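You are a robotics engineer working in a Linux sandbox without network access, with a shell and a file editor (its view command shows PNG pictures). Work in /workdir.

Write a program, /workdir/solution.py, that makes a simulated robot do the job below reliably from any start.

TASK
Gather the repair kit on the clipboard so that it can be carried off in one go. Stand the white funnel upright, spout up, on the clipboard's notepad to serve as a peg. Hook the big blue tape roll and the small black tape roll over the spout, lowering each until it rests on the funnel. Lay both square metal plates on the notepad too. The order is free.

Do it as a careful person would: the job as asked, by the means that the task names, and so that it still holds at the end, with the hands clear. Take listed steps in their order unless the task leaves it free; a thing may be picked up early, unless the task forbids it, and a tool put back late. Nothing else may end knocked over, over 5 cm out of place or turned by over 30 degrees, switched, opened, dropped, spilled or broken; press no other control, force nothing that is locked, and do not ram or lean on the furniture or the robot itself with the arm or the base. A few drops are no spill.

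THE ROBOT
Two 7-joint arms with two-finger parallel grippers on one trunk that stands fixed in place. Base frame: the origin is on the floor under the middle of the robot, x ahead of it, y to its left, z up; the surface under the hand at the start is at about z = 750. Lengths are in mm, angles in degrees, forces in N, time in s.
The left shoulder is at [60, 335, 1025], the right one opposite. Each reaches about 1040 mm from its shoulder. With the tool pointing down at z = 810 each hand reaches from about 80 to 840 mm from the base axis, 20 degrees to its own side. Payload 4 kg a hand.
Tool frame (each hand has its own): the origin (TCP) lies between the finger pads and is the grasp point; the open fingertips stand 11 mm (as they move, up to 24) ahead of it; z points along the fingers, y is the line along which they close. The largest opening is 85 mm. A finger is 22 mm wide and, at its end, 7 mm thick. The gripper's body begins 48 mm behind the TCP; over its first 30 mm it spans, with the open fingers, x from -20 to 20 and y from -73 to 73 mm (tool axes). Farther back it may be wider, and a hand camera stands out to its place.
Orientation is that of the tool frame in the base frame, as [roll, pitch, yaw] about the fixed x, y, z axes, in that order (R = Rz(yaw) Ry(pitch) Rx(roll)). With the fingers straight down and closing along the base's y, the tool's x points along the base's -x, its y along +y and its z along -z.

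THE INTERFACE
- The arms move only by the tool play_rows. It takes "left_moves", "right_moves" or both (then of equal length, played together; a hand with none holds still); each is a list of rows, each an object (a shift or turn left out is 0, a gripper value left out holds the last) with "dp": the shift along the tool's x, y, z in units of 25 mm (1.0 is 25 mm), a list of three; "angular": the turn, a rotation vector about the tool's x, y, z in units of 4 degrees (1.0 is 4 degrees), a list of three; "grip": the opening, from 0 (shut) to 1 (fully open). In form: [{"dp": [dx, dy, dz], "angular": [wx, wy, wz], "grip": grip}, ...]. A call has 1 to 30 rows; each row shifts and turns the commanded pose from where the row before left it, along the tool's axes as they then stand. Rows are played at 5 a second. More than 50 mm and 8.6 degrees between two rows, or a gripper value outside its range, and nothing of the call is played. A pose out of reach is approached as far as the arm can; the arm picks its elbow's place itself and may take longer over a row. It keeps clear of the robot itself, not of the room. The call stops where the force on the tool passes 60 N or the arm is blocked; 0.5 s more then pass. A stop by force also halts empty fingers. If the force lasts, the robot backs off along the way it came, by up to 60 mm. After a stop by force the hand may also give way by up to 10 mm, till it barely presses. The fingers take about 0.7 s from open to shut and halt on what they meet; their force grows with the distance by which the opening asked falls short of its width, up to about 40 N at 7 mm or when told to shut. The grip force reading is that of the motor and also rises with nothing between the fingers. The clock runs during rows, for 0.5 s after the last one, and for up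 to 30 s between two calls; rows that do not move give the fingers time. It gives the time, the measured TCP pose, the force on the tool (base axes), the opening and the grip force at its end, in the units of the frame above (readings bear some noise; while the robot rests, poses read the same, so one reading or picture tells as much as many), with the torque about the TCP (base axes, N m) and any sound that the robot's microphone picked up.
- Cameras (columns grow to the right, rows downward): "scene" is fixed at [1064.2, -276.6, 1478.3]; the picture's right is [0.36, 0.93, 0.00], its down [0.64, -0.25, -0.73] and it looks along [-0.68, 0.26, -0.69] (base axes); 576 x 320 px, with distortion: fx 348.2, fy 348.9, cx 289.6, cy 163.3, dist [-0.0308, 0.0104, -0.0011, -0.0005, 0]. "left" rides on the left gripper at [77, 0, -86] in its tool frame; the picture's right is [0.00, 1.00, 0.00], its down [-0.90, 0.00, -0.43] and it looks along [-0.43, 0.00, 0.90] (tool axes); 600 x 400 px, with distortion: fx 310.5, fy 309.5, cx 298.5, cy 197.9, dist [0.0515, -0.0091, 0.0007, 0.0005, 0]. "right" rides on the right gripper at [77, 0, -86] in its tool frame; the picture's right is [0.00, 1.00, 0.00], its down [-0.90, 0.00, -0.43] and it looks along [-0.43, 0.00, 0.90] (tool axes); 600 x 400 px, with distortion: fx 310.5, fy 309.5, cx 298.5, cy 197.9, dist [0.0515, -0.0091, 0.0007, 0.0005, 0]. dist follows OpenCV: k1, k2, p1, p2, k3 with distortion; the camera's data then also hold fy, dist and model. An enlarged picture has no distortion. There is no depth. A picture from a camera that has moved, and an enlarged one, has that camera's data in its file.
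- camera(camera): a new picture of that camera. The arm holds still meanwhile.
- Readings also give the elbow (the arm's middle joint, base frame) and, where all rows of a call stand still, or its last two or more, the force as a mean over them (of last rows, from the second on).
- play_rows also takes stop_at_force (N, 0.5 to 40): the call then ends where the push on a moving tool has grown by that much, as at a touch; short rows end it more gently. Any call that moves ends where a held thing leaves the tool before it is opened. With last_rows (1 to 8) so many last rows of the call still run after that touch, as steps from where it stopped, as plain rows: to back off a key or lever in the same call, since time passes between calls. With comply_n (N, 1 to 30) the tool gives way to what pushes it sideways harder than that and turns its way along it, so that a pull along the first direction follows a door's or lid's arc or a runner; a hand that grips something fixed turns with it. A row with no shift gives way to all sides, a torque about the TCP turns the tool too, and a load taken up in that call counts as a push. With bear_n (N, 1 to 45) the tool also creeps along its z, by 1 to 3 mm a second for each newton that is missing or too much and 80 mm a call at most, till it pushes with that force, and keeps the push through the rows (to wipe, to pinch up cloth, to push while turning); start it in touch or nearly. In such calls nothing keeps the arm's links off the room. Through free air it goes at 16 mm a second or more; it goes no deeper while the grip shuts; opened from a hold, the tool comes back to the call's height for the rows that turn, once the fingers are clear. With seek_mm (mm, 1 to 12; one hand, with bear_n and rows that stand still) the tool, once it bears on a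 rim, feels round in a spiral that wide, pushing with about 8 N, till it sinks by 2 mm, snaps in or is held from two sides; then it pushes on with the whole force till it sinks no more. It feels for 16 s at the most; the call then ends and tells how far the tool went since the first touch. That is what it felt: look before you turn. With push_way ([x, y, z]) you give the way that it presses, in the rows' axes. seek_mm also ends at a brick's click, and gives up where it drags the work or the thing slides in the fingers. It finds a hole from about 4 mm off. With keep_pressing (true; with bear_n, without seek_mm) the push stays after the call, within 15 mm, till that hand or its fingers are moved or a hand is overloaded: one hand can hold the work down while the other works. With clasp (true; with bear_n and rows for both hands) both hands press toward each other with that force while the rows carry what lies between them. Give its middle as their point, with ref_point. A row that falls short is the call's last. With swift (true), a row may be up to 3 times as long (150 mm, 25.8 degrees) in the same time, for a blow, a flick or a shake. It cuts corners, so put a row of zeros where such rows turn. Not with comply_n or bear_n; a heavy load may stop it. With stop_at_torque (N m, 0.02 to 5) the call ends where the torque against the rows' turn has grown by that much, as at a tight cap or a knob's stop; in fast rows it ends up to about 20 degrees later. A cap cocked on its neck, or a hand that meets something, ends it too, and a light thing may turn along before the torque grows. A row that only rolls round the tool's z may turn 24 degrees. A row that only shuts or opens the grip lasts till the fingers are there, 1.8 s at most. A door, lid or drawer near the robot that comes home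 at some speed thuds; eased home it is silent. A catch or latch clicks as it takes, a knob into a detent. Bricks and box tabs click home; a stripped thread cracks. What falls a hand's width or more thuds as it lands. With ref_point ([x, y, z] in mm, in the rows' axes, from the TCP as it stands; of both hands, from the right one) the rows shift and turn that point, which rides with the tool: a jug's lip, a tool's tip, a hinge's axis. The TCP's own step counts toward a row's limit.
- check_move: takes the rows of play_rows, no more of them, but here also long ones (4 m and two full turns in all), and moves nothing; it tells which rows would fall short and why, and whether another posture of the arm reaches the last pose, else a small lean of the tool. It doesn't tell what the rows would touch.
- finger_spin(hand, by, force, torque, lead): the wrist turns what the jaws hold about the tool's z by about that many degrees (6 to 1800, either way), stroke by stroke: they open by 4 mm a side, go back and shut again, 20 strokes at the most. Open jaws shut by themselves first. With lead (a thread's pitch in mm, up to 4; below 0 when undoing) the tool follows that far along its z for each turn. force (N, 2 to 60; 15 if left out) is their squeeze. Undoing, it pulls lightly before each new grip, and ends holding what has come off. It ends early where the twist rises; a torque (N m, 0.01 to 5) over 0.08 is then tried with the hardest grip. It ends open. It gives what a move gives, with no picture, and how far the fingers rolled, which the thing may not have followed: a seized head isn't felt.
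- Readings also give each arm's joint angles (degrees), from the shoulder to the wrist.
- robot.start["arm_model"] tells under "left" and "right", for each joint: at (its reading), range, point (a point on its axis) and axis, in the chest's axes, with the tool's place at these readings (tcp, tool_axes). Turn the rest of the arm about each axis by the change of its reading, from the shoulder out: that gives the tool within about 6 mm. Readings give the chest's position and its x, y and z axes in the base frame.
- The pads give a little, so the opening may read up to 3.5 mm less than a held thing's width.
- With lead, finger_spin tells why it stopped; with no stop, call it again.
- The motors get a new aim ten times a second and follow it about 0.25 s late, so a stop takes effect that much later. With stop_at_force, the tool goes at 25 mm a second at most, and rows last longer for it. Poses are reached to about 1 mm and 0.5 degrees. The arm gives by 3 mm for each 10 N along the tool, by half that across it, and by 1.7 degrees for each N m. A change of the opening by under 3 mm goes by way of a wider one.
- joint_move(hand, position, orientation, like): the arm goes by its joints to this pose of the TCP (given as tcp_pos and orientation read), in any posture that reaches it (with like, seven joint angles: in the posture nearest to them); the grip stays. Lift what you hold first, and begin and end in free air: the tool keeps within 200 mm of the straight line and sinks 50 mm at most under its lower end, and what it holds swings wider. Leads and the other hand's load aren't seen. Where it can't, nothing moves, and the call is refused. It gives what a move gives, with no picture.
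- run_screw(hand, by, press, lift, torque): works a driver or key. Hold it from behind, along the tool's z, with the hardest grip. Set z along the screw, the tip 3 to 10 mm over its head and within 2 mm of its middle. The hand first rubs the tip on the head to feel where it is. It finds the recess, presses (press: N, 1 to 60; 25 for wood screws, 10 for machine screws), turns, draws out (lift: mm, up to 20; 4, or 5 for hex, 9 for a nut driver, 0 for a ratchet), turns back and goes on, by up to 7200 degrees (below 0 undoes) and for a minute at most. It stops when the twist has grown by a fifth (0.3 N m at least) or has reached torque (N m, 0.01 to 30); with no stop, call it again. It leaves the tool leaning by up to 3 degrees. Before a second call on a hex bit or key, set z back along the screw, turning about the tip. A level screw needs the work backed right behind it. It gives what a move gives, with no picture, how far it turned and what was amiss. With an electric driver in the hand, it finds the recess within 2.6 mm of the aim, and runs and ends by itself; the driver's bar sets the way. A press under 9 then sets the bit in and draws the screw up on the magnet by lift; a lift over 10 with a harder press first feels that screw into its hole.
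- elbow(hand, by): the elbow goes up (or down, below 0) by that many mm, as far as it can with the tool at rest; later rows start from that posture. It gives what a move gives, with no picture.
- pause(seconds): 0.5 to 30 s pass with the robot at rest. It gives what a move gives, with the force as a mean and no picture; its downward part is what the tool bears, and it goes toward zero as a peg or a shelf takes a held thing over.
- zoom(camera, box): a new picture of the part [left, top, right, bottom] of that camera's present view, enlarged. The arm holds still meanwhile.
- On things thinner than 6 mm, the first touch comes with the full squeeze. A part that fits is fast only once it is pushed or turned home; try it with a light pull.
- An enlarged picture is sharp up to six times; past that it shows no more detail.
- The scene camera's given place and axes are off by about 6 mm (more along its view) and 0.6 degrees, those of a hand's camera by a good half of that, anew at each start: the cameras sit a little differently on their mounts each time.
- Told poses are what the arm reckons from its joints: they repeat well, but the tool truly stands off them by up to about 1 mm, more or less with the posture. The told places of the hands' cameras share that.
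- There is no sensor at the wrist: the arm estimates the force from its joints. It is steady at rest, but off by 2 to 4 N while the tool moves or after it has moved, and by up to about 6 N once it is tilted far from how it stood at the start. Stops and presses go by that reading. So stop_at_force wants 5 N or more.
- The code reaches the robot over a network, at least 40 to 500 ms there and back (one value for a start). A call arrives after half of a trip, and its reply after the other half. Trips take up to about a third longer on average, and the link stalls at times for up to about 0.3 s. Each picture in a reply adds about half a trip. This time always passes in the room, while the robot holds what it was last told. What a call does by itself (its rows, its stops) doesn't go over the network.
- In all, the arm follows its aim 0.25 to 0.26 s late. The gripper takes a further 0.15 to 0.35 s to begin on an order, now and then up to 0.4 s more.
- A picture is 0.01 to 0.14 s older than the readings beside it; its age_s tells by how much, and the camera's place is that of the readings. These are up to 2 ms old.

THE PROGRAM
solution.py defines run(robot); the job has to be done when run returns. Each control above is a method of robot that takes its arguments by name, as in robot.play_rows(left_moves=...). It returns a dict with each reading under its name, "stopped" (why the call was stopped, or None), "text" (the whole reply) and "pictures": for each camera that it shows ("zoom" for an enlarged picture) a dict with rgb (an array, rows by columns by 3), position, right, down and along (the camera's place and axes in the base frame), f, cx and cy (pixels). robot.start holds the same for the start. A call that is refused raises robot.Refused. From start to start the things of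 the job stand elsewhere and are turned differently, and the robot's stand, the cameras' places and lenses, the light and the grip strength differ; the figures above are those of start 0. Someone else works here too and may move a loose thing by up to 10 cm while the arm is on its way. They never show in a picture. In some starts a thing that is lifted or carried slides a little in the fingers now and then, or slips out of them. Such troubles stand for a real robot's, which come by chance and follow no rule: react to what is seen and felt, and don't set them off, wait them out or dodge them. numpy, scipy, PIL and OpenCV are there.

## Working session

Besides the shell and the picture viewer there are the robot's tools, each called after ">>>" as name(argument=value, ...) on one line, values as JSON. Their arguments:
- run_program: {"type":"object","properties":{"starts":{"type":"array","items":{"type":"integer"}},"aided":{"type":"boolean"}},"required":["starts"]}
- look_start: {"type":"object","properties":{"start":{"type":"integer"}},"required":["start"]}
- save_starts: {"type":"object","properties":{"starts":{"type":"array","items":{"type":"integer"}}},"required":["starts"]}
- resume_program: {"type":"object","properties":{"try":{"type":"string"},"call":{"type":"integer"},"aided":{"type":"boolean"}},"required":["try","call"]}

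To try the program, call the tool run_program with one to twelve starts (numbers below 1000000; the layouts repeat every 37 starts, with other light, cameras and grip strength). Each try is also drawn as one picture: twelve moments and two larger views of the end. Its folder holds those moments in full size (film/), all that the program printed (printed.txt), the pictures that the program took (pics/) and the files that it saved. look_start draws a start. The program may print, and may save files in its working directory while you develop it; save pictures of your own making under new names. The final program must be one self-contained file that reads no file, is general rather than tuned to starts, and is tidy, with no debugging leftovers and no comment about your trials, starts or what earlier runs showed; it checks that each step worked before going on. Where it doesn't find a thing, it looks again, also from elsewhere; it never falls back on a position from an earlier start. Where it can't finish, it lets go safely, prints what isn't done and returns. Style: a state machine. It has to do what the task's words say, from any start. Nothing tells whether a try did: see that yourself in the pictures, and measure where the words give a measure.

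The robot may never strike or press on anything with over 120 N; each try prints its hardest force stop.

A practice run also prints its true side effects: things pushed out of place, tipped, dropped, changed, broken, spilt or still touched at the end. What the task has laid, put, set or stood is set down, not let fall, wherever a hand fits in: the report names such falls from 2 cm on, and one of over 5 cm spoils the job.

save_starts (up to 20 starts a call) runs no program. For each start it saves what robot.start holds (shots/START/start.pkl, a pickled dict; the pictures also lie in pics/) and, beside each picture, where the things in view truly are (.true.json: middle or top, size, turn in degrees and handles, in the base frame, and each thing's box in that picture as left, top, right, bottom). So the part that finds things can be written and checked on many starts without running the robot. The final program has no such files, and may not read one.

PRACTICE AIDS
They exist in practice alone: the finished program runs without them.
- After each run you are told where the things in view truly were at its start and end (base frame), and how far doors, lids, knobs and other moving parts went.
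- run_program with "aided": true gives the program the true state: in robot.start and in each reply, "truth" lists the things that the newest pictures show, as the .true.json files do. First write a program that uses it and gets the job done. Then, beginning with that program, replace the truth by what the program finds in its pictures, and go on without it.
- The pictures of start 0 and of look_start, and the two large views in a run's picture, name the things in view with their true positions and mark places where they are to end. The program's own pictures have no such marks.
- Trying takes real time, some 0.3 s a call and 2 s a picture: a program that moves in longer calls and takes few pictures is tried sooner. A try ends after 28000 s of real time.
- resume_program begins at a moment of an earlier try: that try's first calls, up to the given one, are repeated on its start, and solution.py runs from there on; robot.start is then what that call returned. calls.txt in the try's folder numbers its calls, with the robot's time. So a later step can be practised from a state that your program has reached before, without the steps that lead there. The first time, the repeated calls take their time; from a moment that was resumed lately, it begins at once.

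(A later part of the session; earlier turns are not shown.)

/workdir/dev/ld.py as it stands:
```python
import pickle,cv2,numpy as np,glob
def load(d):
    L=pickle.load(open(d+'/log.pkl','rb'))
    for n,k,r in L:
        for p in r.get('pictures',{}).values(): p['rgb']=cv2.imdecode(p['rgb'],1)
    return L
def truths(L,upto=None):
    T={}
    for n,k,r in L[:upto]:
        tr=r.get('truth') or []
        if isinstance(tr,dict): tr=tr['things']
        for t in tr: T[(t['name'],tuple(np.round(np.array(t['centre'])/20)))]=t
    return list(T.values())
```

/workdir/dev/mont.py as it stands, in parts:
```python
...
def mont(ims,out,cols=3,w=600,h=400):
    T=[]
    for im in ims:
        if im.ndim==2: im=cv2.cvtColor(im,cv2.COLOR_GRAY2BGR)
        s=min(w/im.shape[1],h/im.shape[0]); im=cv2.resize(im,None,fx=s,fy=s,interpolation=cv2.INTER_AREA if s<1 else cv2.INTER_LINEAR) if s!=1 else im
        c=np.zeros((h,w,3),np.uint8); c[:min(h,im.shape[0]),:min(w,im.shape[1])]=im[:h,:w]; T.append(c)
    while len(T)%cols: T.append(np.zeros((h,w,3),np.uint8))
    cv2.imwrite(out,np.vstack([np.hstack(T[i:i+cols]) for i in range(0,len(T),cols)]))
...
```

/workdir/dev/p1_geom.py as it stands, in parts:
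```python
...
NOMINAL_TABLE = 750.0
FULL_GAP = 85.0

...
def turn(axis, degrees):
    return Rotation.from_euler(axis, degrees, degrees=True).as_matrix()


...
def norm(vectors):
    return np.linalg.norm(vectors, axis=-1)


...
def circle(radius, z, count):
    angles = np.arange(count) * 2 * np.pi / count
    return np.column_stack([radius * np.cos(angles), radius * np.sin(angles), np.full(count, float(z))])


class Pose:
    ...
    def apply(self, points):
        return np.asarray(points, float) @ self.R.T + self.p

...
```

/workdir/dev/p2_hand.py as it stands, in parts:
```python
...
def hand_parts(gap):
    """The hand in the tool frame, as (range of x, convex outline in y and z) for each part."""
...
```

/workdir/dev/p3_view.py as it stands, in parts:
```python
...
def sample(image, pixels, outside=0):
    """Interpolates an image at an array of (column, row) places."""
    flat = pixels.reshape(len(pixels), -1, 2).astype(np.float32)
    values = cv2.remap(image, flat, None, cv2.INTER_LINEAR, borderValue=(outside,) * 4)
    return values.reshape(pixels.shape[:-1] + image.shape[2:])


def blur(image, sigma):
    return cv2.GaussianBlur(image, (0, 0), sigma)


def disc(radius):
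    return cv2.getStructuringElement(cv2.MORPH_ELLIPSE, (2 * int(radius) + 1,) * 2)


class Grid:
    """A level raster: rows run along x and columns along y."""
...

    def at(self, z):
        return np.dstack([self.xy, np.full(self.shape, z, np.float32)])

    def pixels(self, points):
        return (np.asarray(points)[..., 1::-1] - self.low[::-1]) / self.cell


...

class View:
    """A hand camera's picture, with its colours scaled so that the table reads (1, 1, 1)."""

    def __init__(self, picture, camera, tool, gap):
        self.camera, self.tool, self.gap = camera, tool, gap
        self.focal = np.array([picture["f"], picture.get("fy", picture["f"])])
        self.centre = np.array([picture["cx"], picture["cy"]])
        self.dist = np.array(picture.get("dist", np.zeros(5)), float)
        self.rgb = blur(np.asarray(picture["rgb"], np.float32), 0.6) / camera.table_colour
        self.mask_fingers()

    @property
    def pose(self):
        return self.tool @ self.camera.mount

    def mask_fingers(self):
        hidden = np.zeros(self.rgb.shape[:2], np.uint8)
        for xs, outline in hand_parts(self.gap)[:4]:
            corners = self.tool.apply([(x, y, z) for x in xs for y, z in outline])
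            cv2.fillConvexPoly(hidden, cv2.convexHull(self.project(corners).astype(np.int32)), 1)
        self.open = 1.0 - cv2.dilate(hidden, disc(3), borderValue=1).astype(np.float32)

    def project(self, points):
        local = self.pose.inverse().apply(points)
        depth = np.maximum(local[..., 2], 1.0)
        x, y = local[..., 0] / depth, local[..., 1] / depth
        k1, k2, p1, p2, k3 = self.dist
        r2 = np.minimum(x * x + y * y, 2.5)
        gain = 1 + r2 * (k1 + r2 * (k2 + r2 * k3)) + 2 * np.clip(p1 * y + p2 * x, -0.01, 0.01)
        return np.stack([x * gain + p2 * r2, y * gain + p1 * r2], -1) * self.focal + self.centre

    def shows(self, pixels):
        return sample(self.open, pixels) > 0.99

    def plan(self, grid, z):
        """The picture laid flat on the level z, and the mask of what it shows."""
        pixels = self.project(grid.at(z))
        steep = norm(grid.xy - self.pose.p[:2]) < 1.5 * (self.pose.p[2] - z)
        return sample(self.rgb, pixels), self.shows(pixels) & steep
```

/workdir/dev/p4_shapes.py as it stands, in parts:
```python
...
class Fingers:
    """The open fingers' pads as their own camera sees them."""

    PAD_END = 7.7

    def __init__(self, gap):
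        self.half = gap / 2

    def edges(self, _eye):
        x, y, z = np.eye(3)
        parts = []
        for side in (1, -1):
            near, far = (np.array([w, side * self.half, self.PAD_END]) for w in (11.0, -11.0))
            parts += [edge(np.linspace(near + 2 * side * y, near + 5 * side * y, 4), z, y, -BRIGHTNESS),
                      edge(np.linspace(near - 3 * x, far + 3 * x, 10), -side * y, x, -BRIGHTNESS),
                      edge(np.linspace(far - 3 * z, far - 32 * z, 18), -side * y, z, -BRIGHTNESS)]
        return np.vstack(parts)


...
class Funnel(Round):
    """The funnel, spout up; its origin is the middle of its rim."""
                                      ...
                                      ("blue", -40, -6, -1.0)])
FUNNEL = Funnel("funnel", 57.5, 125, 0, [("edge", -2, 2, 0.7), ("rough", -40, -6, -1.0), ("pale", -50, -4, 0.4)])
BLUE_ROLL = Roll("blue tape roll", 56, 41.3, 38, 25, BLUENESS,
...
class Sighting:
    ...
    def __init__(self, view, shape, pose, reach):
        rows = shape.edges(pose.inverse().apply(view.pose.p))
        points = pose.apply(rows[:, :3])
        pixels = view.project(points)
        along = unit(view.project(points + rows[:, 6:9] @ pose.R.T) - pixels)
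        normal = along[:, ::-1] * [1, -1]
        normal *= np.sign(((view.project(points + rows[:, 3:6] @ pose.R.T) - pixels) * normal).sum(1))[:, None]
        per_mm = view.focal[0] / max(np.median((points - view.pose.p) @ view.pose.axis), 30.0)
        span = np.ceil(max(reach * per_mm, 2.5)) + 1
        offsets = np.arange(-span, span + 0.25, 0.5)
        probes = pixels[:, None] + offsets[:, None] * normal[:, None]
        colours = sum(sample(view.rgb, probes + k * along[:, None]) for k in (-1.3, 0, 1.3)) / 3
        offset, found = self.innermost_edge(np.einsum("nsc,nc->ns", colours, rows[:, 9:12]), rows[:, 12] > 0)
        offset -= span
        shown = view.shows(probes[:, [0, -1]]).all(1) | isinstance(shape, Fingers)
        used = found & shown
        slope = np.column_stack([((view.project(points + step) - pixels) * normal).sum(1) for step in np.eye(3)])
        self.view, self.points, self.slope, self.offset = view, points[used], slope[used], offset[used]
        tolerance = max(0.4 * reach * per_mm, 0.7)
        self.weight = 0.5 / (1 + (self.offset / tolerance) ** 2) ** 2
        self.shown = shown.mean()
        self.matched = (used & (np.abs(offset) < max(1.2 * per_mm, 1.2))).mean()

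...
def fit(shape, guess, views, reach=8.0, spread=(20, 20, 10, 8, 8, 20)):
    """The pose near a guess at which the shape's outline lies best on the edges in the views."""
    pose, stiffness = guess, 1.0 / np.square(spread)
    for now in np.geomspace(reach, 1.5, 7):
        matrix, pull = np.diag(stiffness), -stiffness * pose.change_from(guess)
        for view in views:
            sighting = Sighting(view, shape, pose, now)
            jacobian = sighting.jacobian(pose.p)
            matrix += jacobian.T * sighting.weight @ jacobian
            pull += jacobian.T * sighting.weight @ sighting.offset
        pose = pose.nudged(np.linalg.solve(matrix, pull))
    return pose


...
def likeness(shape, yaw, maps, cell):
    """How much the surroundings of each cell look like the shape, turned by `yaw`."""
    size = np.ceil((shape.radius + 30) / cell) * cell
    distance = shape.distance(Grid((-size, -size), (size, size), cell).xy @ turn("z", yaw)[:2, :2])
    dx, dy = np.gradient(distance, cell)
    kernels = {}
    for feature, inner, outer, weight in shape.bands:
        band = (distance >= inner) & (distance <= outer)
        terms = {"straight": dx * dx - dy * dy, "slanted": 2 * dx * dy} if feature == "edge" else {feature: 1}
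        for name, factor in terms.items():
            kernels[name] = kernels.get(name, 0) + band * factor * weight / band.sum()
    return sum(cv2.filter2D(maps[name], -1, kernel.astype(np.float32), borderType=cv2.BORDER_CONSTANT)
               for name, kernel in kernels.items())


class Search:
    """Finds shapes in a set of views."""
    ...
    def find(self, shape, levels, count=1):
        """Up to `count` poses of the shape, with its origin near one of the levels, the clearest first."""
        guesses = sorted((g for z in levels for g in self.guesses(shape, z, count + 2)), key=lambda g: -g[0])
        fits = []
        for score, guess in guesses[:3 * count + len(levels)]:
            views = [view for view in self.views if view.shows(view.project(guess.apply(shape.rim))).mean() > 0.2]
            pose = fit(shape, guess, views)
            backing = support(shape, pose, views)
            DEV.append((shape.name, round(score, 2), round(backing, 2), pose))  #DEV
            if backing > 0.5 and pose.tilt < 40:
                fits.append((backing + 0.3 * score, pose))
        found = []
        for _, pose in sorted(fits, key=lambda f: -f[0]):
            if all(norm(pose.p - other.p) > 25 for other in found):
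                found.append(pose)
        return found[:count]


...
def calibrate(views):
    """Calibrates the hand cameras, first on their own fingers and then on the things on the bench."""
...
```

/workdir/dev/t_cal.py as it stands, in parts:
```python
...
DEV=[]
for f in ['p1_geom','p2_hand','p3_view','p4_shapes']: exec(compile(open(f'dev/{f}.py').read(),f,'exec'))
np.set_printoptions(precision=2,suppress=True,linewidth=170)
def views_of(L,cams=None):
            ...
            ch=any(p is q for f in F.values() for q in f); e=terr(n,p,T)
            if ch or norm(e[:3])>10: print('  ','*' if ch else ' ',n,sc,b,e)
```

```bash
cd /workdir; cat > dev/ed.py <<'E'
def sub(f,*pairs):
    s=open('dev/'+f+'.py').read()
    for a,b in zip(pairs[::2],pairs[1::2]):
        assert s.count(a)==1,(f,a,s.count(a)); s=s.replace(a,b)
    open('dev/'+f+'.py','w').write(s)
def cut(f,a,b,new):
    s=open('dev/'+f+'.py').read(); i=s.index(a); j=s.index(b,i) if b else len(s)
    open('dev/'+f+'.py','w').write(s[:i]+new+s[j:])
E
python3 - <<'E'
import sys; sys.path.insert(0,'dev')
from ed import *
cut('p3_view','class View:',None,'''class View:
    """A hand camera's undistorted picture, with its colours scaled so that the table reads (1, 1, 1)."""

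    def __init__(self, picture, camera, tool, gap):
        self.camera, self.tool, self.gap = camera, tool, gap
        self.focal = picture["f"]
        self.lens = np.array([[self.focal, 0, picture["cx"]],
                              [0, picture.get("fy", self.focal), picture["cy"]], [0, 0, 1]])
        raw = blur(np.asarray(picture["rgb"], np.float32), 0.5) / camera.table_colour
        self.source = cv2.initUndistortRectifyMap(self.lens, np.array(picture.get("dist", np.zeros(5)), float),
                                                  None, self.lens, raw.shape[1::-1], cv2.CV_32FC2)[0]
        self.rgb = sample(raw, self.source)
        self.place_camera()

    def place_camera(self):
        """Takes over the camera's present mount and masks out the fingers."""
        self.pose = self.tool @ self.camera.mount
        hidden = sample(np.zeros(self.rgb.shape[:2], np.uint8), self.source, outside=1)
        for xs, outline in hand_parts(self.gap)[:4]:
            corners = self.tool.apply([(x, y, z) for x in xs for y, z in outline])
            cv2.fillConvexPoly(hidden, cv2.convexHull(self.project(corners).astype(np.int32)), 1)
        self.open = 1.0 - cv2.dilate(hidden, disc(3), borderValue=1).astype(np.float32)

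    def project(self, points):
        local = (points - self.pose.p) @ (self.pose.R @ self.lens.T)
        return local[..., :2] / np.maximum(local[..., 2:], 1.0)

    def shows(self, pixels):
        return sample(self.open, pixels) > 0.99

    def plan(self, grid, z):
        """The picture laid flat on the level z, and the mask of what it shows."""
        origin = np.append(grid.low, z) - self.pose.p
        to_picture = self.lens @ self.pose.R.T @ np.column_stack([(0, grid.cell, 0), (grid.cell, 0, 0), origin])
        rgb, shown = (cv2.warpPerspective(image, to_picture, grid.shape[::-1],
                                          flags=cv2.INTER_LINEAR | cv2.WARP_INVERSE_MAP)
                      for image in (self.rgb, self.open))
        steep = cv2.circle(np.zeros(grid.shape, np.uint8), grid.pixels(self.pose.p).astype(int).tolist(),
                           int(1.6 * abs(origin[2]) / grid.cell), 1, -1)
        return rgb, (shown > 0.99) & (steep > 0)


''')
cut('p3_view','    def at(self, z)','    def pixels','')
sub('p4_shapes','PAD_END = 7.7','PAD_END = 10.5','view.focal[0]','view.focal',
'''    for view in views:
        view.mask_fingers()
''','''        for view in views:
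            view.place_camera()
''',
'''    distance = shape.distance(Grid((-size, -size), (size, size), cell).xy @ turn("z", yaw)[:2, :2])
''','''    xy = Grid((-size, -size), (size, size), cell).xy @ turn("z", yaw)[:2, :2]
    distance = shape.distance(xy)
    plain = norm(np.abs(xy) - PLATE_STUD) > 11 if shape is PLATE else True
''','band = (distance >= inner) & (distance <= outer)','band = (distance >= inner) & (distance <= outer) & plain',
'FUNNEL = Funnel(','PLATE_STUD = (30, 25)\nFUNNEL = Funnel(',
'if backing > 0.5 and','if backing > (0.7 if shape is PLATE else 0.5) and')
E
cat > dev/p5_map.py <<'E'
# ----------------------------------------------------------------- obstacles

def bare_table(views, table):
    """For each view, the cells where it shows the same table texture as some other view."""
    def mean(image):
        return cv2.blur(image, (7, 17))

    plans = []
    for view in views:
        rgb, shown = view.plan(BENCH, table)
        grey = blur(cv2.morphologyEx(rgb.mean(2), cv2.MORPH_OPEN, disc(2)), 1.0)
        shown &= (grey > 0.3) & (grey < 1.6) & (np.ptp(rgb, axis=2) < 0.3)
        level = mean(grey)
        plans.append((grey, level, np.sqrt(np.maximum(mean(grey * grey) - level * level, 0) + 0.03 ** 2), shown))
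    bare = [np.zeros(BENCH.shape, bool) for _ in views]
    for i, j in itertools.combinations(range(len(views)), 2):
        (a, level_a, spread_a, shown_a), (b, level_b, spread_b, shown_b) = plans[i], plans[j]
        if norm(views[i].pose.p[:2] - views[j].pose.p[:2]) > 60:
            alike = (mean(a * b) - level_a * level_b > 0.75 * spread_a * spread_b) & shown_a & shown_b
            alike = cv2.morphologyEx(alike.astype(np.uint8), cv2.MORPH_OPEN, disc(8)) > 0
            bare[i] |= alike
            bare[j] |= alike
    return bare


def carve_clutter(views, table, things):
    """Upper bounds on the height of all but the known (shape, pose) things, and the table's extent.

    A line of sight that ends on bare table, or on a known low thing, has passed over everything on its way.
    """
    bare = bare_table(views, table)
    known, low = np.zeros((2,) + BENCH.shape, bool)
    for shape, pose in things:
        distance = shape.distance((BENCH.xy - pose.p[:2]) @ pose.R[:2, :2])
        known |= distance < (45 if shape is NOTEPAD else 12)
        low |= (distance < 0) & (shape is not FUNNEL)
    heights = np.full(BENCH.shape, TALLEST, np.float32)
    for view, cells in zip(views, bare):
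        ends = (cells | (low & view.plan(BENCH, table)[1])).astype(np.uint8)
        foot = BENCH.pixels(view.pose.p)
        for height in np.arange(0.0, 130.0, 10.0):
            shrink = 1 - height / (view.pose.p[2] - table)
            passed = cv2.warpAffine(ends, np.column_stack([np.eye(2) * shrink, foot * (1 - shrink)]), ends.shape[::-1])
            heights[(passed > 0) & (heights > height)] = height
    patches, _ = ndimage.label(cv2.dilate(((heights == 0) | low).astype(np.uint8), disc(3)))
    largest = patches == np.argmax(np.bincount(patches.ravel())[1:]) + 1
    extent = np.zeros(BENCH.shape, np.uint8)
    cv2.fillConvexPoly(extent, cv2.convexHull(cv2.findNonZero(largest.astype(np.uint8))), 1)
    extent = np.maximum.accumulate(cv2.erode(extent, disc(5)), axis=0) > 0
    heights[known | ~extent] = 0
    return cv2.morphologyEx(heights, cv2.MORPH_OPEN, disc(6)), extent


E
sed -i 's/^FULL_GAP = 85.0/FULL_GAP = 85.0\nTALLEST = 290.0/' dev/p1_geom.py
sed -i "s/'p4_shapes'\]/'p4_shapes','p5_map']/; s/if ch or norm(e\[:3\])>10:/if ch or (norm(e[:3])>10 and b>.55):/" dev/t_cal.py
python3 dev/t_cal.py runs/005_start{9,28}
cat > dev/t4.py <<'E'
from t_cal import *
ims=[]
for d in sys.argv[1:]:
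    L=load(d); V,cams=views_of(L); V=V[:10]; calibrate(V); S=Search(V)
    F=[(sh,p) for sh,lv,n in [(NOTEPAD,[18],1),(FUNNEL,[0],1),(BLUE_ROLL,[18],1),(BLACK_ROLL,[18],1),(PLATE,[9,18,28],2)] for p in S.find(sh,[750+z for z in lv],n)]
    t=time.time(); H,ext=carve_clutter(V,750,F); print(time.time()-t)
    P=[v.plan(BENCH,750) for v in V]; M=sum(r*s[...,None] for r,s in P)/(sum(s*1. for r,s in P)[...,None]+1e-3)
    im=(M*128).clip(0,255).astype(np.uint8)[...,::-1]; c=cv2.applyColorMap((H*1.7).clip(0,255).astype(np.uint8),cv2.COLORMAP_JET)
    im=np.where((H>0)[...,None],im//2+c//2,im); im[~ext]//=2; ims.append(im)
mont(ims,'pics/a.png',3,561,401)
E
python3 dev/t4.py runs/005_start{8,9,28}
```

```text
runs/005_start9 t 1.6 [array([ 1.81,  0.05,  1.16, -0.08, -0.07,  0.18]), array([ 0.34, -0.2 ,  0.18, -0.14,  0.37,  0.27])]
  t 7.3
   * notepad 0.9 0.98 [-0.63  0.66  1.31 -0.51  0.47  0.  ]
   * funnel 0.72 0.82 [-0.98  0.39  2.83  0.    0.13  0.  ]
   * blue tape roll 0.85 0.95 [-0.36  0.52  0.36  0.    0.35  0.  ]
   * black tape roll 0.92 0.74 [-1.46  0.02  1.35  0.    5.95  0.  ]
   * plate 0.5 0.79 [-0.12  0.42  0.31 -0.16  0.84  0.  ]
   * plate 0.49 0.96 [ 0.25  0.45 -0.87 -0.4  10.69 10.  ]
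     plate 0.35 0.57 [ 402.07 -554.6     5.85    1.32    2.78    0.  ]
runs/005_start28 t 1.4 [array([ 2.32, -0.08, -5.32,  0.05, -0.03, -0.14]), array([-0.34,  1.18, -1.49, -0.02,  0.13,  0.2 ])]
  t 7.8
   * notepad 0.91 0.99 [ 0.54  0.5   0.12 -0.5   0.13  0.  ]
     notepad 0.56 0.66 [  1.98 -26.24   2.11  -0.61   1.04   0.  ]
   * funnel 0.67 0.78 [-0.13  0.91  3.44  0.    2.64  0.  ]
   * blue tape roll 0.73 0.83 [0.16 0.66 0.6  0.   0.21 0.  ]
   * black tape roll 0.92 0.74 [-0.52  0.59 -0.07  0.    3.    0.  ]
   * plate 0.52 0.93 [ 0.88  0.25 -0.36 -0.42 12.86 12.  ]
   * plate 0.43 0.78 [-0.12 -0.02 -0.57  0.15  1.16  0.  ]
0.5169656276702881
0.6028940677642822
0.5528080463409424
```

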